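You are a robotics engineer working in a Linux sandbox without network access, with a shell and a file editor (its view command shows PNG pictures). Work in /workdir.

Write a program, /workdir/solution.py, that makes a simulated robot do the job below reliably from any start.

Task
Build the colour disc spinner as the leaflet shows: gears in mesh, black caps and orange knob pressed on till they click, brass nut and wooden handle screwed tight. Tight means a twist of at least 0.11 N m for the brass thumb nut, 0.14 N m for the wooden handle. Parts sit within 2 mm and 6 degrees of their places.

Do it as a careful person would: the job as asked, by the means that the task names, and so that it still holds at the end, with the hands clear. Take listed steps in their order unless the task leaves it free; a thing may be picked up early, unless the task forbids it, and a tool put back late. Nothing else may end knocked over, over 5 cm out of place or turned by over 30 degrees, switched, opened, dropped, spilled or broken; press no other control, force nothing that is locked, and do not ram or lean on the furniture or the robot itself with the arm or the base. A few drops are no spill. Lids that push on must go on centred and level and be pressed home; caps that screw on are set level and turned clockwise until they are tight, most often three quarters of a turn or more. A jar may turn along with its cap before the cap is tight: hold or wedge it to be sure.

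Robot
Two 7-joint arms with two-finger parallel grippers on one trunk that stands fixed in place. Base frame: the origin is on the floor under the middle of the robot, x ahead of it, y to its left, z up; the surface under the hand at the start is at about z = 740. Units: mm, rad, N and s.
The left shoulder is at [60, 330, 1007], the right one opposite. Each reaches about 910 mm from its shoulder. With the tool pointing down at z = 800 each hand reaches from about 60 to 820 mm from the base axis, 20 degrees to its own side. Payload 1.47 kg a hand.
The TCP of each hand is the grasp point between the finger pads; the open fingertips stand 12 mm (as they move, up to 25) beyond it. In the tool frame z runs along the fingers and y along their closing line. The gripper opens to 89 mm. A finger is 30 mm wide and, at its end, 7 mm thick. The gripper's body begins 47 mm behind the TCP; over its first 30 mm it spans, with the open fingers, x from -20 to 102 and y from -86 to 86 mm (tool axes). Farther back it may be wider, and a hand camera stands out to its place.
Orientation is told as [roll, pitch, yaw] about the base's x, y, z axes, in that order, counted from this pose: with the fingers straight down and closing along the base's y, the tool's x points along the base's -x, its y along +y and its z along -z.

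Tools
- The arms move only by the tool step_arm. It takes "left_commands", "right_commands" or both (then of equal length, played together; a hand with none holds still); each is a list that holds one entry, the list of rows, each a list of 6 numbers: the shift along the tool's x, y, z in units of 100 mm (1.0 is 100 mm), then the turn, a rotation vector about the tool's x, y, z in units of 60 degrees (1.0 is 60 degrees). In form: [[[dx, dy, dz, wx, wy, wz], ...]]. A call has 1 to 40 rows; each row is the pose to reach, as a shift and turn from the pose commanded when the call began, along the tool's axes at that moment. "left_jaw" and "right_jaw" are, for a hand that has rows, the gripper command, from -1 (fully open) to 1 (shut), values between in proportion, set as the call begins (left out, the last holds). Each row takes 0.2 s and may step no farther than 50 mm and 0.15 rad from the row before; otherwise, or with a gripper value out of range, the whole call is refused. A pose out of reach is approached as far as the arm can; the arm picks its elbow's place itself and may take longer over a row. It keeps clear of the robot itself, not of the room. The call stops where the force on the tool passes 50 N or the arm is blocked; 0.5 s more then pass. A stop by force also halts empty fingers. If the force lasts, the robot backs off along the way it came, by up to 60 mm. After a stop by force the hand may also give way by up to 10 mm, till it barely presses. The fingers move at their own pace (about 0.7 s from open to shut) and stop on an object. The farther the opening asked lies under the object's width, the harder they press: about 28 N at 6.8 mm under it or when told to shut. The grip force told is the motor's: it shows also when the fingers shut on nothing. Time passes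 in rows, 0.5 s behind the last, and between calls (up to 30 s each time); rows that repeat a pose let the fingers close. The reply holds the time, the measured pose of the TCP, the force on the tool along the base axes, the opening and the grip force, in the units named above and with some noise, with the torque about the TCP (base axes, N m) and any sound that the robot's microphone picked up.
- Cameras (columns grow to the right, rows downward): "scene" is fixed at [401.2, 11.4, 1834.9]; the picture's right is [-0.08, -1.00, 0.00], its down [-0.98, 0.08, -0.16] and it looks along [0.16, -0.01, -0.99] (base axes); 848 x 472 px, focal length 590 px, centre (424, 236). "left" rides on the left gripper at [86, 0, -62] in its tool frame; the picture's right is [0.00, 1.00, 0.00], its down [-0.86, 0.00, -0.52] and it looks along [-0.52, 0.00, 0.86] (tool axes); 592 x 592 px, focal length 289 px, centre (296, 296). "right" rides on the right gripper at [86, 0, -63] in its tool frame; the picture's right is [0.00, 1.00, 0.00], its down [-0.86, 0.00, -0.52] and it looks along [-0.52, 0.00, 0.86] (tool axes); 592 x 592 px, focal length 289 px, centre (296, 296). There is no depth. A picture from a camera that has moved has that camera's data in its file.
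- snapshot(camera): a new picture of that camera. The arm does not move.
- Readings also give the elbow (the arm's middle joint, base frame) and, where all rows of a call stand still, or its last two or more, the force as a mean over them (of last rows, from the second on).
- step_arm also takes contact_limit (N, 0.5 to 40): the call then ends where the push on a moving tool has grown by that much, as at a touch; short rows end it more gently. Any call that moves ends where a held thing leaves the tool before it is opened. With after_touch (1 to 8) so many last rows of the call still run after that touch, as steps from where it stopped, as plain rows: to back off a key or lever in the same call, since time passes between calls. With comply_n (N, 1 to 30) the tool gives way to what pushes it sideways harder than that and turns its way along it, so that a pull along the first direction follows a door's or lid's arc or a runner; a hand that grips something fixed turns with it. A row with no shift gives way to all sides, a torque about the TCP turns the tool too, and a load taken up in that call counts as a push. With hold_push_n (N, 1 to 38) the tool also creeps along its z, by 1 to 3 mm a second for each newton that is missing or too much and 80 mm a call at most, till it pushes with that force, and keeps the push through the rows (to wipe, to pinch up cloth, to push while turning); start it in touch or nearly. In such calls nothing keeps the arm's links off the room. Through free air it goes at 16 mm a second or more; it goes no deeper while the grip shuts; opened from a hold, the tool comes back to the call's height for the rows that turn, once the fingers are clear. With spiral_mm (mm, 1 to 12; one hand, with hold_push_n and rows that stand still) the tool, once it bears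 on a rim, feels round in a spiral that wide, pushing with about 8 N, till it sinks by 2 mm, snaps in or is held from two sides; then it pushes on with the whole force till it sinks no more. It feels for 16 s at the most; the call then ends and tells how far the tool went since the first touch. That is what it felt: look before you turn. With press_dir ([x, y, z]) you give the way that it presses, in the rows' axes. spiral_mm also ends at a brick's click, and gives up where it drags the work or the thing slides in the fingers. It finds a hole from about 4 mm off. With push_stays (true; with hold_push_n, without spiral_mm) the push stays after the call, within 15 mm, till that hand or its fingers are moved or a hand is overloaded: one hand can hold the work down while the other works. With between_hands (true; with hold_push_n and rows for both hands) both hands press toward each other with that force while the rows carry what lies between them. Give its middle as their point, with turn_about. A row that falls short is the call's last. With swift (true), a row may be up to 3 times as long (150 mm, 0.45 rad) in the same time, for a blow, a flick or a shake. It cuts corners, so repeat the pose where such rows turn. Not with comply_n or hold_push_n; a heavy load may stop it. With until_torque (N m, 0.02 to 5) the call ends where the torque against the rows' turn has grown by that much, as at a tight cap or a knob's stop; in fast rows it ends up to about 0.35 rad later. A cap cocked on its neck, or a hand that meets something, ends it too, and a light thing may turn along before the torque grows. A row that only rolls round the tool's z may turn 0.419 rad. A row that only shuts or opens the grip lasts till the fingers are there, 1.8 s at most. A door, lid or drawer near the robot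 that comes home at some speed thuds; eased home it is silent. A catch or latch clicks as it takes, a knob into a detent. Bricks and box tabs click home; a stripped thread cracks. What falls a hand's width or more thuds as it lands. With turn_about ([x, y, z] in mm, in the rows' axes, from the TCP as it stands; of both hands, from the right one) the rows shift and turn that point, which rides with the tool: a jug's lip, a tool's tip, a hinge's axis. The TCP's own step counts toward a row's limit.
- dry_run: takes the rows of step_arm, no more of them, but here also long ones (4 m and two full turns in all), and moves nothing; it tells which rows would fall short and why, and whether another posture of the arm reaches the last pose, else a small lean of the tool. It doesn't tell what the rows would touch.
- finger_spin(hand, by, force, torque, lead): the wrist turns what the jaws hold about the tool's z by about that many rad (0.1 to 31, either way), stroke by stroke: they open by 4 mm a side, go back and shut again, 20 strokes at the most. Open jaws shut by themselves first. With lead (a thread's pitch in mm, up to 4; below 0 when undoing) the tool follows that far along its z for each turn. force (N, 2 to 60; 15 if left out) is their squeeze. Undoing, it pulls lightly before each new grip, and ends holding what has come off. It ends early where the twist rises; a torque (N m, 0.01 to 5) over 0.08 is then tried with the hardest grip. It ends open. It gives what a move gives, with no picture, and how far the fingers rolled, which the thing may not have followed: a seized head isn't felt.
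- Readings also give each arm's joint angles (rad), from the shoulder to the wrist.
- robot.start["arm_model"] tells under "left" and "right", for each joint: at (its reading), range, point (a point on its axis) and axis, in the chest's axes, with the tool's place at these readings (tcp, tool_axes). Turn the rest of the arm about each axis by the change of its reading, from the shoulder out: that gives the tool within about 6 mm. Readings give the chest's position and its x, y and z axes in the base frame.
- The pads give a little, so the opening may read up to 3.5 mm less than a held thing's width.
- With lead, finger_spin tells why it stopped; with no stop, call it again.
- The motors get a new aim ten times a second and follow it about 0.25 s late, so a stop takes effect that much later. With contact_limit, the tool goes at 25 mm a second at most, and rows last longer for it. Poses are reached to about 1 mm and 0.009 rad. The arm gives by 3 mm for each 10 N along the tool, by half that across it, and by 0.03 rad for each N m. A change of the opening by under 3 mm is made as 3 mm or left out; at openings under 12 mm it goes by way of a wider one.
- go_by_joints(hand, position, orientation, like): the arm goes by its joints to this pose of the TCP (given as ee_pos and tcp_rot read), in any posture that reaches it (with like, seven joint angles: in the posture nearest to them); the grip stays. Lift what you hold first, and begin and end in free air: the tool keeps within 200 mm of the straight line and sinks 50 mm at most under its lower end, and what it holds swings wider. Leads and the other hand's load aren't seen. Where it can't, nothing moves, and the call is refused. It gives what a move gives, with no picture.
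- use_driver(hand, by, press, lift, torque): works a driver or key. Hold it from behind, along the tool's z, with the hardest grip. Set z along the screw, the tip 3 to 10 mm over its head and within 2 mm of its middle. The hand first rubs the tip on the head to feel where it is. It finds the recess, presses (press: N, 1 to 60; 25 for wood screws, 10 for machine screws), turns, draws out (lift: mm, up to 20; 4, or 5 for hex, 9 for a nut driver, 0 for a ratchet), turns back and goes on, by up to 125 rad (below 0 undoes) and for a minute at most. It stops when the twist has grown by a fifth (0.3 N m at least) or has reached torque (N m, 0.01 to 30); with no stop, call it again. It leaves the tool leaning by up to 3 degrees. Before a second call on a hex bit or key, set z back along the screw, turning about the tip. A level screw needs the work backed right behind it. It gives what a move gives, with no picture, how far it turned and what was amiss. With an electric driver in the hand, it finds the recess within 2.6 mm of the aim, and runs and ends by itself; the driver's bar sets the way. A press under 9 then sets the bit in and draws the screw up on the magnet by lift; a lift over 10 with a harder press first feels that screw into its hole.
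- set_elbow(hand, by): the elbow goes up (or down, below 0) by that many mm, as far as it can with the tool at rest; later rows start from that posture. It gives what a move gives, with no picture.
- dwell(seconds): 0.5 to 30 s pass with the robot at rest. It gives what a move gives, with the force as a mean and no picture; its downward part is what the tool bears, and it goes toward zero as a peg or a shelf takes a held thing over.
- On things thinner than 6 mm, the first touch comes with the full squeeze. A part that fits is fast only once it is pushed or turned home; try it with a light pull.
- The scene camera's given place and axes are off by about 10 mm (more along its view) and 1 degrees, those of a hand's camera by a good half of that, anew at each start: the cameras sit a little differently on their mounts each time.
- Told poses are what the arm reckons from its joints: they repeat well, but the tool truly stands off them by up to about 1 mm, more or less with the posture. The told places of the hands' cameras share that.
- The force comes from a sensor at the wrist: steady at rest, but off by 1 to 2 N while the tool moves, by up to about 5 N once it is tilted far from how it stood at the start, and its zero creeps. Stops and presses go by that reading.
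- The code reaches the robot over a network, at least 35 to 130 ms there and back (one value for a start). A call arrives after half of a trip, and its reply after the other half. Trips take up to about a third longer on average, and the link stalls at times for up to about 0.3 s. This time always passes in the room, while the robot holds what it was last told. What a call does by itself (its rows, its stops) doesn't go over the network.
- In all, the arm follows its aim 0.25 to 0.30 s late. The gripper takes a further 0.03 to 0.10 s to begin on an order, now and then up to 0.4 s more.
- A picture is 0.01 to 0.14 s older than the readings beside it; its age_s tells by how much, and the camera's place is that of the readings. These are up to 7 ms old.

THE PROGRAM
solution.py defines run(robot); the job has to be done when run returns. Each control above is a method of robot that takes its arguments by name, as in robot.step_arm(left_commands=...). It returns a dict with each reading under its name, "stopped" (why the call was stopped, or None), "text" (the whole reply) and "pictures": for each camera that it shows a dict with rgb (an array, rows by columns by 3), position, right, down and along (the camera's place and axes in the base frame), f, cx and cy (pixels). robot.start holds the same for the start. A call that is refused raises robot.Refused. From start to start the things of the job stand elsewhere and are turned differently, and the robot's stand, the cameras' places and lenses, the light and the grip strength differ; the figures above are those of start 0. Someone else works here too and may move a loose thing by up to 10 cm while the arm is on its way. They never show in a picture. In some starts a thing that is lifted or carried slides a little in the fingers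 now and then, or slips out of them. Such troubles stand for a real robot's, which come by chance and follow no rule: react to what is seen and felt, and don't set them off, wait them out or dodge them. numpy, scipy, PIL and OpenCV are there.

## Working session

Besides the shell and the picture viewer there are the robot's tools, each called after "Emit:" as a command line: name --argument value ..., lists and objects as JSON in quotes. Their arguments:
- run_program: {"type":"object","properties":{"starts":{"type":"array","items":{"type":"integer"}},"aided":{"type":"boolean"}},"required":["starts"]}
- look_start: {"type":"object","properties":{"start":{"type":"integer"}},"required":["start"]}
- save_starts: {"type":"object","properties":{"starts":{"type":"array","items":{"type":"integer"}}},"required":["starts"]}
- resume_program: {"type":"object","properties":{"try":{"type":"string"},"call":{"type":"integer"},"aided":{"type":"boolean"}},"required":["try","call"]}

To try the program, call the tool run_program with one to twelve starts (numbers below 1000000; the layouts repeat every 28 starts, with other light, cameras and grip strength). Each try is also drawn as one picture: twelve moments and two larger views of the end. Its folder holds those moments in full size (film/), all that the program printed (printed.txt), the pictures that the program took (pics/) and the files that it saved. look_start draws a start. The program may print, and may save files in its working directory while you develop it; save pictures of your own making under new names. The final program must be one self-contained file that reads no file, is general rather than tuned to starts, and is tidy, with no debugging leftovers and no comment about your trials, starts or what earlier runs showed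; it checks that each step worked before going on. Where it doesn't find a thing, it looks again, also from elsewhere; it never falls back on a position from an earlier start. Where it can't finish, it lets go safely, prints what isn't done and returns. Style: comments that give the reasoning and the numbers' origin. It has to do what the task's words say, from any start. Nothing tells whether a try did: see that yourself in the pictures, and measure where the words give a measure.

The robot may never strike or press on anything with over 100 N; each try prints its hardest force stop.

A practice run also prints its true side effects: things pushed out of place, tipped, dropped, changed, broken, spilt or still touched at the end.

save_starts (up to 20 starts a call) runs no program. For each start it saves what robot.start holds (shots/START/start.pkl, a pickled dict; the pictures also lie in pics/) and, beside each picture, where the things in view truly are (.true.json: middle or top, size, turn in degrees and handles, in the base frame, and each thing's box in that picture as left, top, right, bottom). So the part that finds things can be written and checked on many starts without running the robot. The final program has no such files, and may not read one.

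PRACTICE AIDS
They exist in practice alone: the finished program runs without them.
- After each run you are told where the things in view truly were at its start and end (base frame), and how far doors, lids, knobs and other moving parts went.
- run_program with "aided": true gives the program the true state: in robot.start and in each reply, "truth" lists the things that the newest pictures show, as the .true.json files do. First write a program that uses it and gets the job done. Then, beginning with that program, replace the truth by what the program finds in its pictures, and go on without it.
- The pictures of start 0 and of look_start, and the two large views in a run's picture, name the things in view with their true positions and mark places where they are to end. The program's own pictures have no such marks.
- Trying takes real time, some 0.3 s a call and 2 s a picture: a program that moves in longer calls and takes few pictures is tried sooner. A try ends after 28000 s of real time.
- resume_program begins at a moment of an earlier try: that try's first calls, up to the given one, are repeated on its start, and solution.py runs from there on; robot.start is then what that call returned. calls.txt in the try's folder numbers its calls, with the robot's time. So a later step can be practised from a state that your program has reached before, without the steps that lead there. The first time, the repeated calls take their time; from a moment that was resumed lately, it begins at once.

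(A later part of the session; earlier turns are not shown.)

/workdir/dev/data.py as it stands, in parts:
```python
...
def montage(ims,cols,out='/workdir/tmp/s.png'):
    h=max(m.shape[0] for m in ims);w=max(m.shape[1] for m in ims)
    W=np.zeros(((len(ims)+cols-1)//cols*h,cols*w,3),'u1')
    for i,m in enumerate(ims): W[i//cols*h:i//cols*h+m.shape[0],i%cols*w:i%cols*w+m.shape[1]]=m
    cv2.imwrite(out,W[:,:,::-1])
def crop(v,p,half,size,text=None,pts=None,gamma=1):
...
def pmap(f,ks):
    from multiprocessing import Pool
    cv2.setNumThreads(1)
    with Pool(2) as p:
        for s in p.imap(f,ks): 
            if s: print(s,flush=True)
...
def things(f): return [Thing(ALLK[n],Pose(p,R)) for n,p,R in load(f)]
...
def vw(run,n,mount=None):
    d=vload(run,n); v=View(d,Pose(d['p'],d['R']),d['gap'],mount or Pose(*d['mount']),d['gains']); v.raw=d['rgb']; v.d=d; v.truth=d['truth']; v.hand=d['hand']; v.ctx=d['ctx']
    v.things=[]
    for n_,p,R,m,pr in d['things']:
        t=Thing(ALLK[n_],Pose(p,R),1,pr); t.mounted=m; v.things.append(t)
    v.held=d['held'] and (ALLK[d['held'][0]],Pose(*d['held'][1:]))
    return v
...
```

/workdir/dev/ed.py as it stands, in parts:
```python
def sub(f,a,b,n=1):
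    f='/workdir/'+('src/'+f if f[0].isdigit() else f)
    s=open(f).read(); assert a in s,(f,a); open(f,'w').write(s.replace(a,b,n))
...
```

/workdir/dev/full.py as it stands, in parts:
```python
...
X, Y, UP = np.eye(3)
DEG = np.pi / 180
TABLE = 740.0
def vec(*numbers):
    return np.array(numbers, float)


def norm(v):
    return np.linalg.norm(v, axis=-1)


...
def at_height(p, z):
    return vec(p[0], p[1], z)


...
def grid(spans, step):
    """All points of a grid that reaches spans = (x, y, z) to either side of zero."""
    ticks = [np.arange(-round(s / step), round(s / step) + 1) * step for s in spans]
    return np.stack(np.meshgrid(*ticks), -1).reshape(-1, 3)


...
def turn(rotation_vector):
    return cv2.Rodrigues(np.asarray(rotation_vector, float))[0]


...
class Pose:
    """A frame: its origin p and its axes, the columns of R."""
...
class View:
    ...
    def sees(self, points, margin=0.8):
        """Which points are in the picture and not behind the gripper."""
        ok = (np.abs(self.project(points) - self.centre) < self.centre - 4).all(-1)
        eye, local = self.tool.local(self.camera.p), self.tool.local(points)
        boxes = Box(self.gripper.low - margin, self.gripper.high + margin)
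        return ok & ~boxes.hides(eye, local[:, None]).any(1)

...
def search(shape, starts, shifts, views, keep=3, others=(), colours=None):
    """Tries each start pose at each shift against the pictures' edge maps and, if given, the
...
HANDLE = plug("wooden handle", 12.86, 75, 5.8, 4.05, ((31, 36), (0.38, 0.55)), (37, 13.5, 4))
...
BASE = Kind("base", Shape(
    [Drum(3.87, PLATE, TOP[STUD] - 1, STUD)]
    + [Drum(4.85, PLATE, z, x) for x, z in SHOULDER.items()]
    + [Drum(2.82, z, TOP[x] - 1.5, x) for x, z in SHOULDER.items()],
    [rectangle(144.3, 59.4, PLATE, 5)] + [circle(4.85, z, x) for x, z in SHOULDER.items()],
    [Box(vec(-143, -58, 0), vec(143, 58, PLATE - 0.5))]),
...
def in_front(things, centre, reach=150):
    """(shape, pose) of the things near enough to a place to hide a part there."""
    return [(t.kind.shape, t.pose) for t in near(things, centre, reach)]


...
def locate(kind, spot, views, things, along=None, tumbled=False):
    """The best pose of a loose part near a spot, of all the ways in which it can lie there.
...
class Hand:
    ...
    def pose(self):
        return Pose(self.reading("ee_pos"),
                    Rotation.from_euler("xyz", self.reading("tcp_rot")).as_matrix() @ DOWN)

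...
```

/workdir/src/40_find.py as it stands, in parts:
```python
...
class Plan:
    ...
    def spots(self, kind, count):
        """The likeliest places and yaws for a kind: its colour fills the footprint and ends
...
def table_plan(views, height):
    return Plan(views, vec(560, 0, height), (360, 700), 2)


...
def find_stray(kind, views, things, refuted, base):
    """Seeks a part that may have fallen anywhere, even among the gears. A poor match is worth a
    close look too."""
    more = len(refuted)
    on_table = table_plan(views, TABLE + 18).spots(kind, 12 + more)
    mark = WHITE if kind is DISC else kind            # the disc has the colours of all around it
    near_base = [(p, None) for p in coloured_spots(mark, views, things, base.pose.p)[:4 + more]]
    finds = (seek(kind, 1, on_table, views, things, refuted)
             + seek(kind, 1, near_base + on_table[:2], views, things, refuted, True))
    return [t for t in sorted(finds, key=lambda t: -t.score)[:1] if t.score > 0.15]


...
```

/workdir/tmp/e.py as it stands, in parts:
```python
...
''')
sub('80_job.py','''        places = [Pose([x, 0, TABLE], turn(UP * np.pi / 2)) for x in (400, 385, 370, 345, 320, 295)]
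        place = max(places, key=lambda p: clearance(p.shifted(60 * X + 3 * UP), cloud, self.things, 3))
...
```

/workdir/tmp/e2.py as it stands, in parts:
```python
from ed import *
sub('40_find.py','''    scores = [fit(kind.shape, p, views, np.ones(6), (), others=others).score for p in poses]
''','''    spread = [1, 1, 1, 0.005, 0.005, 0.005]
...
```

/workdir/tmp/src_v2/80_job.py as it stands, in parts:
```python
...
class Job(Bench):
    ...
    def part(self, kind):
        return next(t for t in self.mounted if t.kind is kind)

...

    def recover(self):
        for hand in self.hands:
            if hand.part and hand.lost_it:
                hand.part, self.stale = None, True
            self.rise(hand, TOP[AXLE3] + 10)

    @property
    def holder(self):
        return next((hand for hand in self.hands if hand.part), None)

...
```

```bash
cd /workdir; cat > tmp/h2.py <<'E'
from data import *
r='029_start132'
ims=[]
for n in list(range(25,44))+list(range(56,75))+list(range(77,90)):
    v=vw(r,n); p=vec(370,-251,777)
    if v.sees(p[None],-40)[0]: ims.append(crop(v,p,70,200,f'{n} {v.hand[0]} d={norm(v.camera.p-p):.0f}'))
montage(ims,8)
E
dev/py tmp/h2.py
```

```text
(no output)
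```

View /workdir/tmp/s.png

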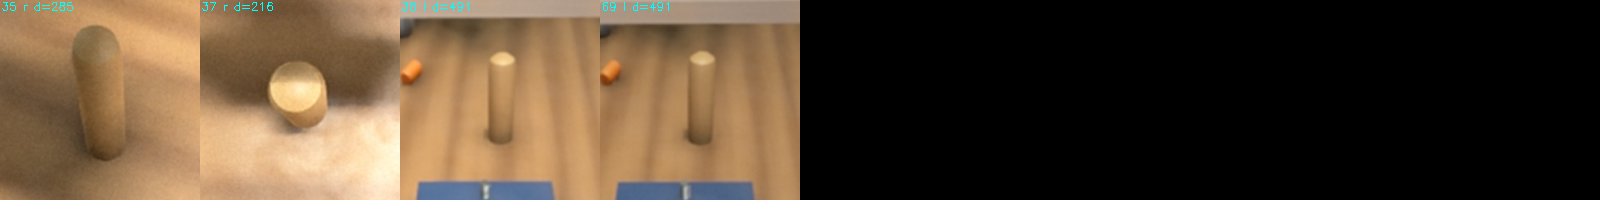

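```bash
cd /workdir; cat > tmp/h3.py <<'E'
from data import *
def one(a):
    r,ns,p=a
    V=[vw(r,n) for n in ns]; things=[t for t in V[-1].things if t.kind is not HANDLE]
    t0=time.process_time()
    tiles=[Pose(q) for q in vec(400,0,TABLE)+grid((120,480,0),40)]
    found=search(HANDLE.shape,tiles,grid((20,20,0),2),V,5,in_front([t for t in things if t.kind is BASE or t.mounted],vec(400,0,TABLE)))
    t1=time.process_time()-t0
    s=f'{r} {ns[0]} {t1:.0f}s seen by {[n for n,v in zip(ns,V) if v.sees(vec(*p,777)[None],-5)[0]]}'
    for q in found:
        t=locate(HANDLE,q@HANDLE.middle,V,things); s+=f'\n   {q.p} -> {t.middle} {t.pose.tilt/DEG:.0f} s={t.score:.2f}'
    t=locate(HANDLE,vec(370,-262,777),V,things,0); s+=f'\n   ghost -> {t.middle} {t.pose.tilt/DEG:.0f} s={t.score:.2f}'
    return s
r='029_start132'
pmap(one,[(r,range(25,44),(370,-251)),(r,range(56,75),(370,-251)),(r,range(77,90),(370,-251))])
E
dev/py tmp/h3.py; grep -n "def sees" -A12 src/20_camera.py; grep -n "def edge_support" -A14 src/20_camera.py
```

```text
029_start132 25 3s seen by [32, 35, 37, 38, 39, 43]
   [ 370. -250.  740.] -> [ 369.75 -250.31  777.54] 0 s=0.51
   [ 540. -496.  740.] -> [ 556.11 -496.66  777.48] 1 s=0.18
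   [ 372. -260.  740.] -> [ 369.75 -250.31  777.54] 0 s=0.51
   [484. 334. 740.] -> [487.98 333.36 777.59] 0 s=0.06
   [ 474. -370.  740.] -> [ 471.65 -371.07  777.48] 0 s=0.10
   ghost -> [ 369.75 -250.31  777.54] 0 s=0.51
029_start132 56 3s seen by [63, 66, 68, 69, 70, 74]
   [ 370. -250.  740.] -> [ 369.58 -250.48  777.62] 0 s=0.47
   [ 404. -488.  740.] -> [ 386.  -506.   777.5] 0 s=0.00
   [ 474. -372.  740.] -> [ 472.6  -373.04  777.54] 0 s=0.09
   [ 372. -260.  740.] -> [ 369.58 -250.48  777.62] 0 s=0.47
   [484. 334. 740.] -> [462.01 347.55 752.73] 89 s=0.10
   ghost -> [ 369.58 -250.48  777.62] 0 s=0.47
029_start132 77 2s seen by [87, 89]
   [ 370. -250.  740.] -> [ 369.71 -249.97  777.5 ] 1 s=0.44
   [486. 334. 740.] -> [492.59 329.44 773.47] 139 s=0.09
   [370.  72. 740.] -> [387.28  66.21 799.18] 179 s=0.09
   [ 352. -264.  740.] -> [ 369.71 -249.97  777.5 ] 1 s=0.44
   [ 434. -136.  740.] -> [ 417.34 -130.67  762.97] 103 s=0.10
   ghost -> [ 369.71 -249.97  777.5 ] 1 s=0.44
100:    def sees(self, points, margin=0.8):
101-        """Which points are in the picture and not behind the gripper."""
102-        ok = (np.abs(self.project(points) - self.centre) < self.centre - 4).all(-1)
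103-        eye, local = self.tool.local(self.camera.p), self.tool.local(points)
104-        boxes = Box(self.gripper.low - margin, self.gripper.high + margin)
105-        return ok & ~boxes.hides(eye, local[:, None]).any(1)
106-
107-    def across(self, points, tangents):
108-        """The pixels of edge points, the edges' normals in the picture, and how many pixels the
109-        points go along these normals per mm of shift in the room."""
110-        pixels = self.project(points)
111-        along = self.project(points + 0.01 * tangents) - pixels
112-        normals = unit(along[:, ::-1] * (1, -1))
155:    def edge_support(self, points, tangents, shifts):
156-        """For each shift of these edge points, the sum of the edge maps under them."""
157-        normals = self.across(points, tangents)[1]
158-        channel = np.rint(np.arctan2(normals[:, 1], normals[:, 0]) * 8 / np.pi).astype(int) % 8
159-        return self.edge_maps.take(self.indices(points, shifts) * 8 + channel).sum(1) / 100
160-
161-    def tint(self, colours):
162-        if self.last_tint[0] is not colours:
163-            self.last_tint = colours, likeness(self.rgb, colours)
164-        return self.last_tint[1]
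165-
166-
167-def clearness(slope):
168-    """0 for the steepness of a picture's grain (under 1.5 grey levels a pixel), 1 for an edge."""
169-    return np.clip((slope - 1.5) / 5, 0, 1)
```

```bash
cd /workdir; cat > tmp/e4.py <<'E'
from ed import *
sub('40_find.py','''    on_table = table_plan(views, TABLE + 18).spots(kind, 12 + more)
    mark =''','''    on_table = table_plan(views, TABLE + 18).spots(kind, 12 + more)
    if kind is HANDLE:           # once it has been stood up, it leaves no mark in the plan
        starts = [Pose(p) for p in vec(400, 0, TABLE) + grid((120, 480, 0), 40)]
        on_table += [(pose @ kind.middle, None)
                     for pose in search(kind.shape, starts, grid((20, 20, 0), 2), views)]
    mark =''')
sub('80_job.py','''    def recover(self):
        for hand in self.hands:
            if hand.part and hand.lost_it:
                hand.part, self.stale = None, True
''','''    def recover(self):
        """Lifts the hands. A part that was lost is first sought right under where it fell."""
        for hand in self.hands:
            if hand.part and hand.lost_it:
                pose = hand.pose @ hand.hold.grip
                hand.part.pose = Pose(at_height(pose.p, TABLE), turn(UP * pose.yaw))
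                self.things.append(hand.part)
                hand.part, self.stale = None, True
''')
E
dev/py tmp/e4.py; dev/mk.sh; cat > tmp/h4.py <<'E'
from data import *
def one(a):
    r,ns=a
    V=[vw(r,n) for n in ns]; things=[t for t in V[-1].things if t.kind is not HANDLE]
    base=[t for t in things if t.kind is BASE][0]
    t0=time.process_time()
    return f'{[(t.middle,t.score) for t in find_stray(HANDLE,V,things,[],base)]} {time.process_time()-t0:.0f}s'
r='029_start132'
pmap(one,[(r,range(25,44)),(r,range(56,75))])
E
dev/py tmp/h4.py;  W=200 dev/lg 029_start138 | sed -n '/=== base/,/=== wooden/p' | grep -v "^        " | head -30; cat src/55_room.py
```

```text
[(array([ 369.75, -250.31,  777.54]), np.float64(0.5126703065997982))] 29s
[(array([ 369.58, -250.48,  777.62]), np.float64(0.46839752381477784))] 35s
[   2.8 #2] attempt =========== base
[   2.8 #2] survey 
[  54.2 #45]   -> survey 
[  54.2 #45] carry_base 
[  54.2 #45] take_base 
[  97.5 #51]   !! take_base it slipped out of the fingers
[  97.5 #51]   !! carry_base it slipped out of the fingers
[  98.9 #52] survey 
[ 133.0 #81]   -> survey 
[ 133.0 #81] carry_base 
[ 133.0 #81] take_base 
[ 186.9 #93]   -> carry_base base [399.85   0.87 750.29] tilt 0 az -35 yaw 90.7 s=0.78| true d=[  0.85  -0.13 -42.71] tilt 0 yaw 91.0 foot 740.0 cpu 0.5
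[ 186.9 #93] attempt =========== wooden handle on the stud


# ---------------------------------------------------------------------------------------------
# Keeping clear of things
# ---------------------------------------------------------------------------------------------

WALL = -690.0                    # the wall at the table's right end can be as near as y = -700


def skin(low, high, spacing):
    """Points all over a box's faces."""
    ticks = [np.linspace(a, b, int(np.ceil((b - a) / spacing)) + 1) for a, b in zip(low, high)]
    points = np.stack(np.meshgrid(*ticks), -1).reshape(-1, 3)
    return points[((points == low) | (points == high)).any(1)]


@cache
def hand_cloud(gap):
    """Patches of points on the gripper, its camera and the wrist, in the tool frame."""
    boxes = gripper_boxes(gap)
    cloud = [skin(low, high, 4 if high[2] > -10 else 7 if low[2] > -60 else 12)
             for low, high in zip(boxes.low, boxes.high)]
    return cloud + [skin(vec(38, -25, -115), vec(106, 25, -47), 10),
                    skin(vec(-48, -48, -300), vec(48, 48, -160), 16)]


def part_cloud(kind, grip):
    """The same for a part that is held at the pose grip in the tool frame."""
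    if kind is BASE:
        return [grip @ skin(vec(x, -60, 0), vec(x + 58, 60, PLATE), 10)
                for x in range(-145, 145, 58)]
    return [grip @ kind.shape.hull]


def clearance(pose, cloud, things, enough=20.0):
    """The least distance from a cloud at this pose to the table, the wall and these things, if
    it is under enough."""
    patches = [pose @ points for points in cloud]
    low, high = np.array([p.min(0) for p in patches]), np.array([p.max(0) for p in patches])
    least = min(enough, low[:, 2].min() - TABLE, low[:, 1].min() - WALL)
    for thing in things:
        for i in np.flatnonzero(thing.distance((low + high) / 2) - norm(high - low) / 2 < least):
            least = min(least, thing.distance(patches[i]).min())
    return least


def lowest(pose, cloud):
    """How high the lowest point of a cloud at this pose is over the table."""
    return min((pose @ points)[:, 2].min() for points in cloud) - TABLE


def route(hand, goal, cloud, things, floor):
    """A path through free air: straight if that is clear, else up, over and down, as low as may
    be, and drawing back from the leaflet to turn. A long way is flown at least floor mm over the
    table. None if there is no path."""
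    start, wrist = hand.aim, hand.reading("joint angles")[6]
    margin = min(clearance(p, cloud, things, 13) for p in (start, goal)) - 1
    way = flat(goal.p - start.p)
    up, over = (p.shifted(UP * max(floor - lowest(p, cloud), 0) * (norm(way) > 80))
                for p in (start, goal))
    # Where the hand begins and ends its turn, counted from these two poses.
    detours = [(0 * X, 0 * X), (way, 0 * X), (0 * X, -way)]
    detours += [(-a * back * X, -b * back * X)
                for back in (70, 150) for a, b in ((1, 0), (0, 1), (1, 1))]
    # At the end of its reach the arm can't rise straight, and has to draw back as it goes up.
    corners = (up, over), (start, goal)
    for rise, ends, detour in product((0, 25, 55, 100, 160, 230), corners, detours):
        level = min(up.p[2], over.p[2]) + rise
        first, last = (Pose(at_height(p.p + by, max(p.p[2], level)), p.R)
                       for p, by in zip((up, over), detour))
        stops = [start, ends[0], first, last, ends[1], goal]
        legs = [(a, b, wrist if a is first else None) for a, b in zip(stops, stops[1:])
                if a is first or norm(a.p - b.p) > 1]
        fine = [p for a, b, w in legs for p in hand.path(a, b, 15, w)]
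        if (all(hand.strain(p)[0] < max(644, hand.strain(start)[0] + 1) for p in fine)
                and all(clearance(p, cloud, near(things, p.p), margin) >= margin for p in fine)):
            # The arm lags by a row and would cut corners, so it rests for a row at each.
            return [p for a, b, w in legs
                    for p in hand.path(a, b, 30 if w is None else 48, w) + [b]]
    return None
```

```bash
cd /workdir; grep -h "fing [lr]" runs/029_start128/log.txt | cut -c1-600; grep -h "fing [lr]" runs/02[789]*/log.txt | grep -oE "(torque asked for|hold nothing|[a-z ]*twist[^;,]*)" | sed -E 's/[0-9.]+/N/g' | sort | uniq -c; grep -hoE "heard[^']*" runs/02[789]*/log.txt | sed -E 's/[0-9.-]+/N/g' | sort | uniq -c | sort -rn | head
```

```text
[ 333.3 #129]       fing r  {'by': 28, 'force': 15, 'torque': 0.2, 'lead': 1.25} [ 400.1 -122.4  832.9] [-0.2  0.7 55.4] gap 38.5 F [-0.1 -0.1  0.5] q [ 0.2 -0.   0.4  2.5 -0.   0.7  2.7] E [-303. 1300.]  ['fingers rolled: 18.5', 'strokes: 7']
[ 353.4 #130]       fing r  {'by': 28, 'force': 15, 'torque': 0.2, 'lead': 1.25} [ 400.  -122.4  833.1] [   0.3   -0.2 -140.2] gap 38.5 F [-0.1 -0.3  0.6] q [ 0.2 -0.   0.4  2.5 -0.   0.7 -0.1] E [-303. 1301.] the twist at the wrist rose to the torque asked for ['fingers rolled: 0.175', 'strokes: 2']
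[1159.9 #514]       fing r  {'by': 28, 'force': 15, 'torque': 0.16, 'lead': 1.0} [400.2  83.2 866.6] [ 0.1  0.5 77.7] gap 38.5 F [ 0.4 -0.9  1.1] q [ 0.8  0.3  0.1  1.9 -0.   0.9  2.7] E [-221. 1267.]  ['fingers rolled: 18.326', 'strokes: 7']
[1220.0 #515]       fing r  {'by': 28, 'force': 15, 'torque': 0.16, 'lead': 1.0} [399.9  82.2 864.7] [ 0.6  0.1 77.1] gap 38.5 F [ 0.5 -0.7  1.2] q [0.9 0.3 0.  1.9 0.  0.9 2.7] E [-219. 1267.]  ['fingers rolled: 15.708', 'strokes: 6']
[1253.6 #516]       fing r  {'by': 28, 'force': 15, 'torque': 0.16, 'lead': 1.0} [399.6  82.5 864.4] [ -0.3  -0.1 -70.5] gap 38.2 F [ 0.1 -1.2  1.1] q [ 0.4  0.4  0.5  1.9 -0.2  0.9 -0.9] E [-248. 1262.] the twist at the wrist rose to the torque asked for ['fingers rolled: 3.595', 'strokes: 4']
     54  the twist at the wrist rose to the torque asked for ['fingers rolled: N'
     81 heard: snap
      3 heard: thud
```

Emit:
run_program --starts '[139,160,153,156,152,164,166,141,147]' --aided true

```text
start 139: the program ran to its end; ended at 1061 s after 428 calls; force stops 0; side effects: none; picture: runs/030_start139/film.png
truly, at the start (base frame, mm): spinner base middle [581.0, 45.0, 793.0], turned -165.0 degrees; short white spacer middle [735.0, 264.0, 761.0], turned 78.0 degrees; short white spacer middle [514.0, 280.0, 750.0], turned -88.0 degrees; tall grey spacer middle [643.0, 336.0, 766.0], turned 148.0 degrees; yellow double gear middle [697.0, 195.0, 771.0], turned -179.0 degrees; green pinion middle [616.0, 470.0, 760.0], turned 179.0 degrees; red crank gear middle [736.0, 365.0, 767.0], turned -1.0 degrees; rainbow disc middle [670.0, -248.0, 763.0], turned -90.0 degrees; black axle cap middle [559.0, -231.0, 763.0], turned -103.0 degrees; black axle cap middle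 [588.0, -267.0, 763.0], turned 65.0 degrees; orange crank knob middle [640.0, -402.0, 764.0], turned 85.0 degrees; brass thumb nut middle [630.0, -160.0, 754.0], turned 72.0 degrees; wooden handle middle [537.0, -370.0, 769.0], turned 75.0 degrees; gear parts board middle [637.0, 285.0, 748.0], turned -88.0 degrees; disc parts board middle [630.0, -288.0, 748.0], turned -90.0 degrees
truly, at the end (base frame, mm): spinner base middle [398.0, -1.0, 793.0], turned 91.0 degrees; short white spacer middle [397.0, 81.0, 767.0], turned 8.0 degrees; yellow double gear middle [398.0, 27.0, 787.0], turned -87.0 degrees; green pinion middle [396.0, 81.0, 803.0], turned -61.0 degrees; red crank gear middle [399.0, -36.0, 793.0], turned -7.0 degrees; rainbow disc middle [396.0, 81.0, 827.0], turned 29.0 degrees; black axle cap middle [399.0, -36.0, 810.0], turned -80.0 degrees; black axle cap middle [398.0, 27.0, 810.0], turned 129.0 degrees; orange crank knob middle [367.0, -32.0, 805.0], turned -35.0 degrees; brass thumb nut middle [397.0, 82.0, 843.0], turned -148.0 degrees; wooden handle middle [400.0, -123.0, 800.0], turned -169.0 degrees; disc parts board middle [630.0, -288.0, 748.0], turned -90.0 degrees; gear parts board middle [637.0, 285.0, 748.0], turned -88.0 degrees; blue cloth middle [611.0, -508.0, 766.0], its own corners [[733.0, -505.0, 745.0], [626.0, -545.0, 745.0], [490.0, -535.0, 764.0], [623.0, -515.0, 792.0]], 20% lying open; grey tray middle [635.0, -535.0, 752.0], turned -180.0 degrees; orange t-shirt middle [645.0, 555.0, 746.0], its own corners (two of the hem, then the upper outer ends) [[811.0, 679.0, 742.0], [478.0, 679.0, 742.0], [576.0, 576.0, 745.0], [713.0, 572.0, 745.0]], the middle of its top edge [645.0, 655.0, 746.0], 49% lying open
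brass nut on the long axle: it slipped out of the fingers
The spinner is built.

start 160: the program ran to its end; ended at 1364 s after 564 calls; force stops 0; side effects: none; picture: runs/030_start160/film.png
truly, at the start (base frame, mm): spinner base middle [549.0, -50.0, 793.0], turned -101.0 degrees; short white spacer middle [581.0, 379.0, 745.0], turned -144.0 degrees; short white spacer middle [484.0, 178.0, 745.0], turned -3.0 degrees; tall grey spacer middle [486.0, 333.0, 750.0], turned 72.0 degrees; yellow double gear middle [680.0, 178.0, 771.0], turned -90.0 degrees; green pinion middle [548.0, 247.0, 787.0], turned -70.0 degrees; red crank gear middle [664.0, 314.0, 767.0], turned -64.0 degrees; rainbow disc middle [707.0, -285.0, 763.0], turned -90.0 degrees; black axle cap middle [672.0, -376.0, 763.0], turned -162.0 degrees; black axle cap middle [609.0, -363.0, 763.0], turned 80.0 degrees; orange crank knob middle [476.0, -374.0, 748.0], turned -20.0 degrees; brass thumb nut middle [592.0, -440.0, 763.0], turned -50.0 degrees; wooden handle middle [724.0, -410.0, 769.0], turned 93.0 degrees; gear parts board middle [630.0, 238.0, 748.0], turned -90.0 degrees; disc parts board middle [630.0, -338.0, 748.0], turned -90.0 degrees
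truly, at the end (base frame, mm): spinner base middle [384.0, -2.0, 793.0], turned 91.0 degrees; short white spacer middle [383.0, 81.0, 767.0], turned -89.0 degrees; yellow double gear middle [384.0, 27.0, 787.0], turned -82.0 degrees; green pinion middle [383.0, 81.0, 803.0], turned -161.0 degrees; red crank gear middle [385.0, -37.0, 793.0], turned -10.0 degrees; rainbow disc middle [383.0, 80.0, 827.0], turned -71.0 degrees; black axle cap middle [384.0, 27.0, 810.0], turned -54.0 degrees; black axle cap middle [384.0, -37.0, 810.0], turned 146.0 degrees; orange crank knob middle [353.0, -31.0, 805.0], turned 154.0 degrees; brass thumb nut middle [383.0, 81.0, 843.0], turned 13.0 degrees; wooden handle middle [385.0, -124.0, 800.0], turned -21.0 degrees; gear parts board middle [630.0, 238.0, 748.0], turned -90.0 degrees; disc parts board middle [630.0, -338.0, 748.0], turned -90.0 degrees; orange t-shirt middle [645.0, 505.0, 746.0], its own corners (two of the hem, then the upper outer ends) [[811.0, 629.0, 742.0], [478.0, 629.0, 742.0], [576.0, 526.0, 745.0], [713.0, 522.0, 745.0]], the middle of its top edge [645.0, 605.0, 746.0], 49% lying open; blue cloth middle [611.0, -558.0, 766.0], its own corners [[733.0, -555.0, 745.0], [626.0, -595.0, 745.0], [490.0, -585.0, 764.0], [623.0, -565.0, 792.0]], 20% lying open; grey tray middle [635.0, -585.0, 752.0], turned -180.0 degrees
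base: the right hand was stopped on its way: stopped in row 25 (right hand): the held thing left the tool; the commanded pose is now the measured one
base: the right hand was stopped on its way: stopped in row 5 (right hand): the held thing left the tool; the commanded pose is now the measured one
base: it slipped out of the fingers
short white spacer on the middle axle: it slipped out of the fingers
orange knob on the crank pin: it slipped out of the fingers
The spinner is built.

start 153: the program ran to its end; ended at 1601 s after 682 calls; force stops 0; side effects: none; picture: runs/030_start153/film.png
truly, at the start (base frame, mm): spinner base middle [622.0, 86.0, 793.0], turned 11.0 degrees; short white spacer middle [616.0, 346.0, 761.0], turned 22.0 degrees; short white spacer middle [556.0, 327.0, 750.0], turned 89.0 degrees; tall grey spacer middle [593.0, 391.0, 766.0], turned 91.0 degrees; yellow double gear middle [728.0, 281.0, 771.0], turned -91.0 degrees; green pinion middle [618.0, 267.0, 787.0], turned -91.0 degrees; red crank gear middle [751.0, 393.0, 767.0], turned -1.0 degrees; rainbow disc middle [709.0, -173.0, 763.0], turned 4.0 degrees; black axle cap middle [606.0, -149.0, 763.0], turned 45.0 degrees; black axle cap middle [581.0, -190.0, 763.0], turned 178.0 degrees; orange crank knob middle [794.0, -282.0, 764.0], turned -155.0 degrees; brass thumb nut middle [614.0, -300.0, 763.0], turned -61.0 degrees; wooden handle middle [677.0, -269.0, 769.0], turned -14.0 degrees; gear parts board middle [678.0, 341.0, 748.0], turned -91.0 degrees; disc parts board middle [685.0, -198.0, 748.0], turned -87.0 degrees
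truly, at the end (base frame, mm): spinner base middle [398.0, 3.0, 793.0], turned 91.0 degrees; short white spacer middle [397.0, 86.0, 767.0], turned -50.0 degrees; short white spacer middle [368.0, 92.0, 772.0], turned -50.0 degrees; yellow double gear middle [398.0, 31.0, 777.0], turned -132.0 degrees; green pinion middle [397.0, 85.0, 803.0], turned 51.0 degrees; red crank gear middle [399.0, -33.0, 793.0], turned -39.0 degrees; rainbow disc middle [396.0, 85.0, 827.0], turned 51.0 degrees; black axle cap middle [398.0, 31.0, 810.0], turned 109.0 degrees; black axle cap middle [399.0, -32.0, 810.0], turned -101.0 degrees; orange crank knob middle [374.0, -12.0, 805.0], turned 77.0 degrees; brass thumb nut middle [397.0, 85.0, 843.0], turned -28.0 degrees; wooden handle middle [400.0, -119.0, 800.0], turned -47.0 degrees; gear parts board middle [678.0, 341.0, 748.0], turned -91.0 degrees; disc parts board middle [685.0, -198.0, 748.0], turned -87.0 degrees; blue cloth middle [661.0, -458.0, 766.0], its own corners [[783.0, -455.0, 745.0], [675.0, -495.0, 745.0], [540.0, -485.0, 764.0], [673.0, -465.0, 792.0]], 20% lying open; grey tray middle [685.0, -485.0, 752.0], turned -180.0 degrees
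tall grey spacer on the first axle: it isn't at [593. 391. 766.]
short white spacer on the middle axle: the left hand was stopped on its way: stopped in row 18 (left hand): the held thing left the tool; the commanded pose is now the measured one
short white spacer on the long axle: it catches 3 mm over its place
green pinion on the long axle: it catches 9 mm over its place
green pinion on the long axle: the yellow double gear isn't seen well enough
green pinion on the long axle: the left hand was stopped on its way: stopped in row 6 (left hand): the held thing left the tool; the commanded pose is now the measured one
green pinion on the long axle: it catches 8 mm over its place
green pinion on the long axle: the yellow double gear isn't seen well enough
green pinion on the long axle: it catches 9 mm over its place
red crank gear on the first axle: the yellow double gear isn't seen well enough
red crank gear on the first axle: the yellow double gear isn't seen well enough
red crank gear on the first axle: the yellow double gear isn't seen well enough
The spinner is built.

start 156: the program ran to its end; ended at 1046 s after 413 calls; force stops 0; side effects: none; picture: runs/030_start156/film.png
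truly, at the start (base frame, mm): spinner base middle [652.0, -148.0, 793.0], turned 171.0 degrees; short white spacer middle [642.0, 253.0, 761.0], turned -36.0 degrees; short white spacer middle [657.0, 161.0, 761.0], turned -54.0 degrees; tall grey spacer middle [588.0, 256.0, 766.0], turned 115.0 degrees; yellow double gear middle [746.0, 82.0, 771.0], turned 56.0 degrees; green pinion middle [589.0, 137.0, 787.0], turned 105.0 degrees; red crank gear middle [778.0, 245.0, 767.0], turned -173.0 degrees; rainbow disc middle [692.0, -321.0, 763.0], turned -95.0 degrees; black axle cap middle [813.0, -360.0, 749.0], turned -59.0 degrees; black axle cap middle [599.0, -277.0, 763.0], turned 99.0 degrees; orange crank knob middle [783.0, -399.0, 764.0], turned -131.0 degrees; brass thumb nut middle [645.0, -483.0, 763.0], turned 46.0 degrees; wooden handle middle [737.0, -434.0, 769.0], turned 9.0 degrees; gear parts board middle [684.0, 186.0, 748.0], turned -95.0 degrees; blue cloth middle [661.0, -608.0, 766.0], its own corners [[783.0, -605.0, 745.0], [676.0, -645.0, 745.0], [540.0, -635.0, 764.0], [673.0, -615.0, 792.0]], 20% lying open; grey tray middle [685.0, -635.0, 752.0], turned -180.0 degrees
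truly, at the end (base frame, mm): spinner base middle [400.0, -1.0, 793.0], turned 90.0 degrees; short white spacer middle [400.0, 81.0, 767.0], turned -118.0 degrees; yellow double gear middle [400.0, 27.0, 787.0], turned 0.0 degrees; green pinion middle [400.0, 82.0, 803.0], turned 85.0 degrees; red crank gear middle [400.0, -36.0, 793.0], turned -173.0 degrees; rainbow disc middle [401.0, 81.0, 827.0], turned -5.0 degrees; black axle cap middle [400.0, 27.0, 810.0], turned 159.0 degrees; black axle cap middle [401.0, -36.0, 810.0], turned -165.0 degrees; orange crank knob middle [432.0, -32.0, 805.0], turned -155.0 degrees; brass thumb nut middle [400.0, 82.0, 843.0], turned 51.0 degrees; wooden handle middle [401.0, -123.0, 800.0], turned -95.0 degrees; gear parts board middle [684.0, 186.0, 748.0], turned -95.0 degrees; disc parts board middle [676.0, -385.0, 748.0], turned -87.0 degrees; orange t-shirt middle [695.0, 455.0, 746.0], its own corners (two of the hem, then the upper outer ends) [[861.0, 579.0, 742.0], [528.0, 579.0, 742.0], [626.0, 476.0, 745.0], [763.0, 472.0, 745.0]], the middle of its top edge [695.0, 555.0, 746.0], 49% lying open; blue cloth middle [661.0, -608.0, 766.0], its own corners [[783.0, -605.0, 745.0], [676.0, -645.0, 745.0], [540.0, -635.0, 764.0], [673.0, -615.0, 792.0]], 20% lying open
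yellow double gear on the middle axle: it isn't at [745.  82. 771.]
The spinner is built.

start 152: the program ran to its end; ended at 1000 s after 375 calls; force stops 0; side effects: none; picture: runs/030_start152/film.png
truly, at the start (base frame, mm): spinner base middle [593.0, -2.0, 793.0], turned 158.0 degrees; short white spacer middle [571.0, 159.0, 750.0], turned 2.0 degrees; short white spacer middle [611.0, 364.0, 761.0], turned -172.0 degrees; tall grey spacer middle [525.0, 264.0, 766.0], turned 20.0 degrees; yellow double gear middle [680.0, 228.0, 771.0], turned -90.0 degrees; green pinion middle [542.0, 399.0, 787.0], turned -122.0 degrees; red crank gear middle [734.0, 368.0, 767.0], turned 13.0 degrees; rainbow disc middle [697.0, -266.0, 763.0], turned -173.0 degrees; black axle cap middle [638.0, -117.0, 749.0], turned -179.0 degrees; black axle cap middle [600.0, -251.0, 763.0], turned -116.0 degrees; orange crank knob middle [716.0, -181.0, 764.0], turned -171.0 degrees; brass thumb nut middle [621.0, -376.0, 763.0], turned -50.0 degrees; wooden handle middle [698.0, -396.0, 769.0], turned 127.0 degrees; disc parts board middle [630.0, -288.0, 748.0], turned -90.0 degrees; gear parts board middle [630.0, 288.0, 748.0], turned -90.0 degrees
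truly, at the end (base frame, mm): spinner base middle [400.0, -2.0, 793.0], turned 90.0 degrees; short white spacer middle [400.0, 80.0, 767.0], turned 180.0 degrees; yellow double gear middle [400.0, 26.0, 787.0], turned -106.0 degrees; green pinion middle [400.0, 81.0, 803.0], turned 156.0 degrees; red crank gear middle [401.0, -37.0, 793.0], turned 0.0 degrees; rainbow disc middle [400.0, 80.0, 827.0], turned -24.0 degrees; black axle cap middle [400.0, 26.0, 810.0], turned 8.0 degrees; black axle cap middle [401.0, -37.0, 810.0], turned -20.0 degrees; orange crank knob middle [369.0, -37.0, 805.0], turned -18.0 degrees; brass thumb nut middle [400.0, 80.0, 843.0], turned 28.0 degrees; wooden handle middle [401.0, -124.0, 800.0], turned 171.0 degrees; disc parts board middle [630.0, -288.0, 748.0], turned -90.0 degrees; gear parts board middle [630.0, 288.0, 748.0], turned -90.0 degrees; blue cloth middle [611.0, -508.0, 766.0], its own corners [[733.0, -505.0, 745.0], [626.0, -545.0, 745.0], [490.0, -535.0, 764.0], [623.0, -515.0, 792.0]], 20% lying open; grey tray middle [635.0, -535.0, 752.0], turned -180.0 degrees; orange t-shirt middle [645.0, 555.0, 746.0], its own corners (two of the hem, then the upper outer ends) [[811.0, 679.0, 742.0], [478.0, 679.0, 742.0], [576.0, 576.0, 745.0], [713.0, 572.0, 745.0]], the middle of its top edge [645.0, 655.0, 746.0], 49% lying open
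The spinner is built.

start 164: the program ran to its end; ended at 1086 s after 425 calls; force stops 0; side effects: none; picture: runs/030_start164/film.png
truly, at the start (base frame, mm): spinner base middle [639.0, 168.0, 793.0], turned 1.0 degrees; short white spacer middle [799.0, 336.0, 750.0], turned 105.0 degrees; short white spacer middle [566.0, 348.0, 761.0], turned -89.0 degrees; tall grey spacer middle [610.0, 346.0, 766.0], turned 18.0 degrees; yellow double gear middle [693.0, 335.0, 771.0], turned 86.0 degrees; green pinion middle [607.0, 289.0, 787.0], turned 160.0 degrees; red crank gear middle [702.0, 455.0, 767.0], turned -81.0 degrees; rainbow disc middle [675.0, -75.0, 763.0], turned -170.0 degrees; black axle cap middle [696.0, -185.0, 763.0], turned 34.0 degrees; black axle cap middle [584.0, -128.0, 763.0], turned 88.0 degrees; orange crank knob middle [644.0, -177.0, 764.0], turned 64.0 degrees; brass thumb nut middle [704.0, -253.0, 763.0], turned -94.0 degrees; wooden handle middle [790.0, -190.0, 769.0], turned 118.0 degrees; disc parts board middle [683.0, -141.0, 748.0], turned -84.0 degrees; blue cloth middle [661.0, -409.0, 766.0], its own corners [[783.0, -405.0, 745.0], [675.0, -445.0, 745.0], [540.0, -435.0, 764.0], [673.0, -415.0, 792.0]], 20% lying open
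truly, at the end (base frame, mm): spinner base middle [399.0, 0.0, 793.0], turned 89.0 degrees; short white spacer middle [399.0, 82.0, 767.0], turned 2.0 degrees; yellow double gear middle [399.0, 28.0, 787.0], turned 114.0 degrees; green pinion middle [399.0, 82.0, 803.0], turned 165.0 degrees; red crank gear middle [399.0, -35.0, 793.0], turned -5.0 degrees; rainbow disc middle [399.0, 82.0, 827.0], turned -105.0 degrees; black axle cap middle [399.0, 28.0, 810.0], turned 97.0 degrees; black axle cap middle [398.0, -35.0, 810.0], turned 153.0 degrees; orange crank knob middle [367.0, -32.0, 805.0], turned 99.0 degrees; brass thumb nut middle [399.0, 82.0, 843.0], turned -48.0 degrees; wooden handle middle [397.0, -122.0, 800.0], turned -60.0 degrees; blue cloth middle [661.0, -409.0, 766.0], its own corners [[783.0, -405.0, 745.0], [675.0, -445.0, 745.0], [540.0, -435.0, 764.0], [673.0, -415.0, 792.0]], 20% lying open; gear parts board middle [667.0, 394.0, 748.0], turned -81.0 degrees; disc parts board middle [683.0, -141.0, 748.0], turned -84.0 degrees; grey tray middle [685.0, -435.0, 752.0], turned 180.0 degrees
wooden handle on the stud: it slipped out of the fingers
The spinner is built.

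start 166: the program ran to its end; ended at 1118 s after 404 calls; force stops 0; side effects: none; picture: runs/030_start166/film.png
truly, at the start (base frame, mm): spinner base middle [630.0, -67.0, 793.0], turned -153.0 degrees; short white spacer middle [648.0, 239.0, 761.0], turned -94.0 degrees; short white spacer middle [667.0, 188.0, 761.0], turned 53.0 degrees; tall grey spacer middle [544.0, 269.0, 750.0], turned 120.0 degrees; yellow double gear middle [575.0, 208.0, 771.0], turned -85.0 degrees; green pinion middle [610.0, 125.0, 787.0], turned 122.0 degrees; red crank gear middle [762.0, 264.0, 767.0], turned -149.0 degrees; rainbow disc middle [702.0, -368.0, 763.0], turned 13.0 degrees; black axle cap middle [583.0, -373.0, 763.0], turned 150.0 degrees; black axle cap middle [690.0, -501.0, 763.0], turned 111.0 degrees; orange crank knob middle [584.0, -498.0, 764.0], turned -135.0 degrees; brass thumb nut middle [643.0, -487.0, 763.0], turned -100.0 degrees; wooden handle middle [579.0, -429.0, 769.0], turned -54.0 degrees; disc parts board middle [677.0, -388.0, 748.0], turned -85.0 degrees; blue cloth middle [661.0, -609.0, 766.0], its own corners [[783.0, -605.0, 745.0], [675.0, -645.0, 745.0], [540.0, -635.0, 764.0], [673.0, -615.0, 792.0]], 20% lying open; gear parts board middle [684.0, 208.0, 748.0], turned -87.0 degrees
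truly, at the end (base frame, mm): spinner base middle [400.0, -1.0, 793.0], turned 90.0 degrees; short white spacer middle [400.0, 82.0, 767.0], turned 42.0 degrees; yellow double gear middle [400.0, 28.0, 787.0], turned -162.0 degrees; green pinion middle [400.0, 82.0, 803.0], turned -152.0 degrees; red crank gear middle [400.0, -36.0, 793.0], turned -2.0 degrees; rainbow disc middle [400.0, 82.0, 827.0], turned 28.0 degrees; black axle cap middle [400.0, -36.0, 810.0], turned -84.0 degrees; black axle cap middle [400.0, 27.0, 810.0], turned -142.0 degrees; orange crank knob middle [368.0, -35.0, 805.0], turned 84.0 degrees; brass thumb nut middle [400.0, 82.0, 843.0], turned 8.0 degrees; wooden handle middle [400.0, -123.0, 800.0], turned 173.0 degrees; gear parts board middle [684.0, 208.0, 748.0], turned -87.0 degrees; disc parts board middle [677.0, -388.0, 748.0], turned -85.0 degrees; orange t-shirt middle [695.0, 455.0, 746.0], its own corners (two of the hem, then the upper outer ends) [[861.0, 579.0, 742.0], [529.0, 579.0, 742.0], [626.0, 476.0, 745.0], [764.0, 471.0, 745.0]], the middle of its top edge [695.0, 555.0, 746.0], 49% lying open; blue cloth middle [661.0, -609.0, 766.0], its own corners [[783.0, -605.0, 745.0], [675.0, -645.0, 745.0], [540.0, -635.0, 764.0], [673.0, -615.0, 792.0]], 20% lying open
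short white spacer on the long axle: it isn't at [666. 188. 761.]
The spinner is built.

start 141: the program ran to its end; ended at 1161 s after 479 calls; force stops 0; side effects: none; picture: runs/030_start141/film.png
truly, at the start (base frame, mm): spinner base middle [570.0, 54.0, 793.0], turned -152.0 degrees; short white spacer middle [589.0, 449.0, 761.0], turned 9.0 degrees; short white spacer middle [585.0, 409.0, 761.0], turned 36.0 degrees; tall grey spacer middle [538.0, 328.0, 766.0], turned 180.0 degrees; yellow double gear middle [712.0, 250.0, 771.0], turned 65.0 degrees; green pinion middle [558.0, 248.0, 787.0], turned 149.0 degrees; red crank gear middle [718.0, 409.0, 767.0], turned 30.0 degrees; rainbow disc middle [689.0, -172.0, 763.0], turned 88.0 degrees; black axle cap middle [712.0, -290.0, 763.0], turned -45.0 degrees; black axle cap middle [620.0, -307.0, 763.0], turned -79.0 degrees; orange crank knob middle [598.0, -342.0, 764.0], turned -32.0 degrees; brass thumb nut middle [687.0, -334.0, 763.0], turned 104.0 degrees; wooden handle middle [559.0, -262.0, 769.0], turned -154.0 degrees; disc parts board middle [620.0, -249.0, 748.0], turned -89.0 degrees; blue cloth middle [611.0, -459.0, 766.0], its own corners [[733.0, -455.0, 745.0], [625.0, -495.0, 745.0], [490.0, -485.0, 764.0], [623.0, -465.0, 792.0]], 20% lying open; gear parts board middle [630.0, 338.0, 748.0], turned -90.0 degrees
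truly, at the end (base frame, mm): spinner base middle [366.0, -3.0, 793.0], turned 91.0 degrees; short white spacer middle [365.0, 80.0, 767.0], turned -5.0 degrees; yellow double gear middle [366.0, 26.0, 787.0], turned 68.0 degrees; green pinion middle [365.0, 80.0, 803.0], turned 110.0 degrees; red crank gear middle [367.0, -38.0, 793.0], turned 3.0 degrees; rainbow disc middle [365.0, 80.0, 827.0], turned 112.0 degrees; black axle cap middle [366.0, 26.0, 810.0], turned 49.0 degrees; black axle cap middle [366.0, -38.0, 810.0], turned 75.0 degrees; orange crank knob middle [335.0, -39.0, 805.0], turned -45.0 degrees; brass thumb nut middle [365.0, 80.0, 843.0], turned -131.0 degrees; wooden handle middle [368.0, -125.0, 800.0], turned -151.0 degrees; disc parts board middle [620.0, -249.0, 748.0], turned -89.0 degrees; gear parts board middle [630.0, 338.0, 748.0], turned -90.0 degrees; blue cloth middle [611.0, -459.0, 766.0], its own corners [[733.0, -455.0, 745.0], [625.0, -495.0, 745.0], [490.0, -485.0, 764.0], [623.0, -465.0, 792.0]], 20% lying open; grey tray middle [635.0, -485.0, 752.0], turned 180.0 degrees
wooden handle on the stud: it slipped out of the fingers
short white spacer on the middle axle: the left hand was stopped on its way: stopped in row 15 (left hand): the held thing left the tool; the commanded pose is now the measured one
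orange knob on the crank pin: the right hand was stopped on its way: stopped in row 10 (right hand): the held thing left the tool; the commanded pose is now the measured one
The spinner is built.

start 147: the program ran to its end; ended at 1577 s after 674 calls; force stops 0; side effects: none; picture: runs/030_start147/film.png
truly, at the start (base frame, mm): spinner base middle [618.0, -5.0, 793.0], turned -154.0 degrees; short white spacer middle [655.0, 324.0, 761.0], turned 14.0 degrees; short white spacer middle [822.0, 206.0, 745.0], turned -129.0 degrees; tall grey spacer middle [628.0, 409.0, 766.0], turned 100.0 degrees; yellow double gear middle [697.0, 219.0, 771.0], turned -100.0 degrees; green pinion middle [528.0, 413.0, 755.0], turned 88.0 degrees; red crank gear middle [755.0, 382.0, 767.0], turned 96.0 degrees; rainbow disc middle [764.0, -226.0, 763.0], turned -178.0 degrees; black axle cap middle [695.0, -366.0, 763.0], turned 176.0 degrees; black axle cap middle [596.0, -420.0, 749.0], turned 7.0 degrees; orange crank knob middle [689.0, -425.0, 748.0], turned -86.0 degrees; brass thumb nut middle [592.0, -326.0, 763.0], turned 51.0 degrees; wooden handle middle [779.0, -331.0, 769.0], turned -165.0 degrees; disc parts board middle [680.0, -288.0, 748.0], turned -90.0 degrees; gear parts board middle [685.0, 300.0, 748.0], turned -94.0 degrees; blue cloth middle [661.0, -508.0, 766.0], its own corners [[783.0, -505.0, 745.0], [676.0, -545.0, 745.0], [540.0, -535.0, 764.0], [673.0, -515.0, 792.0]], 20% lying open
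truly, at the end (base frame, mm): spinner base middle [399.0, 1.0, 793.0], turned 90.0 degrees; short white spacer middle [399.0, 83.0, 767.0], turned -159.0 degrees; yellow double gear middle [399.0, 29.0, 787.0], turned -108.0 degrees; green pinion middle [398.0, 83.0, 803.0], turned 95.0 degrees; red crank gear middle [399.0, -34.0, 793.0], turned -166.0 degrees; rainbow disc middle [399.0, 83.0, 827.0], turned -85.0 degrees; black axle cap middle [399.0, 29.0, 810.0], turned -77.0 degrees; black axle cap middle [399.0, -34.0, 810.0], turned 162.0 degrees; orange crank knob middle [430.0, -27.0, 805.0], turned -51.0 degrees; brass thumb nut middle [398.0, 83.0, 843.0], turned -167.0 degrees; wooden handle middle [399.0, -121.0, 800.0], turned -57.0 degrees; disc parts board middle [682.0, -267.0, 748.0], turned -91.0 degrees; gear parts board middle [685.0, 300.0, 748.0], turned -94.0 degrees; blue cloth middle [661.0, -508.0, 766.0], its own corners [[783.0, -505.0, 745.0], [676.0, -545.0, 745.0], [540.0, -535.0, 764.0], [673.0, -515.0, 792.0]], 20% lying open; grey tray middle [685.0, -535.0, 752.0], turned -180.0 degrees; orange t-shirt middle [695.0, 555.0, 746.0], its own corners (two of the hem, then the upper outer ends) [[861.0, 679.0, 742.0], [528.0, 679.0, 742.0], [626.0, 576.0, 745.0], [763.0, 572.0, 745.0]], the middle of its top edge [695.0, 655.0, 746.0], 49% lying open
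base: the left hand was stopped on its way: stopped in row 11 (left hand): the held thing left the tool; the commanded pose is now the measured one
base: it slipped out of the fingers
tall grey spacer on the first axle: the left hand was stopped on its way: stopped in row 13 (left hand): the held thing left the tool; the commanded pose is now the measured one
tall grey spacer on the first axle: it isn't at [505. 185. 750.]
short white spacer on the long axle: the fingers met something 6 mm short of the grasp
short white spacer on the long axle: the fingers met something 5 mm short of the grasp
orange knob on the crank pin: the right hand was stopped on its way: stopped in row 19 (right hand): the held thing left the tool; the commanded pose is now the measured one
The spinner is built.
```

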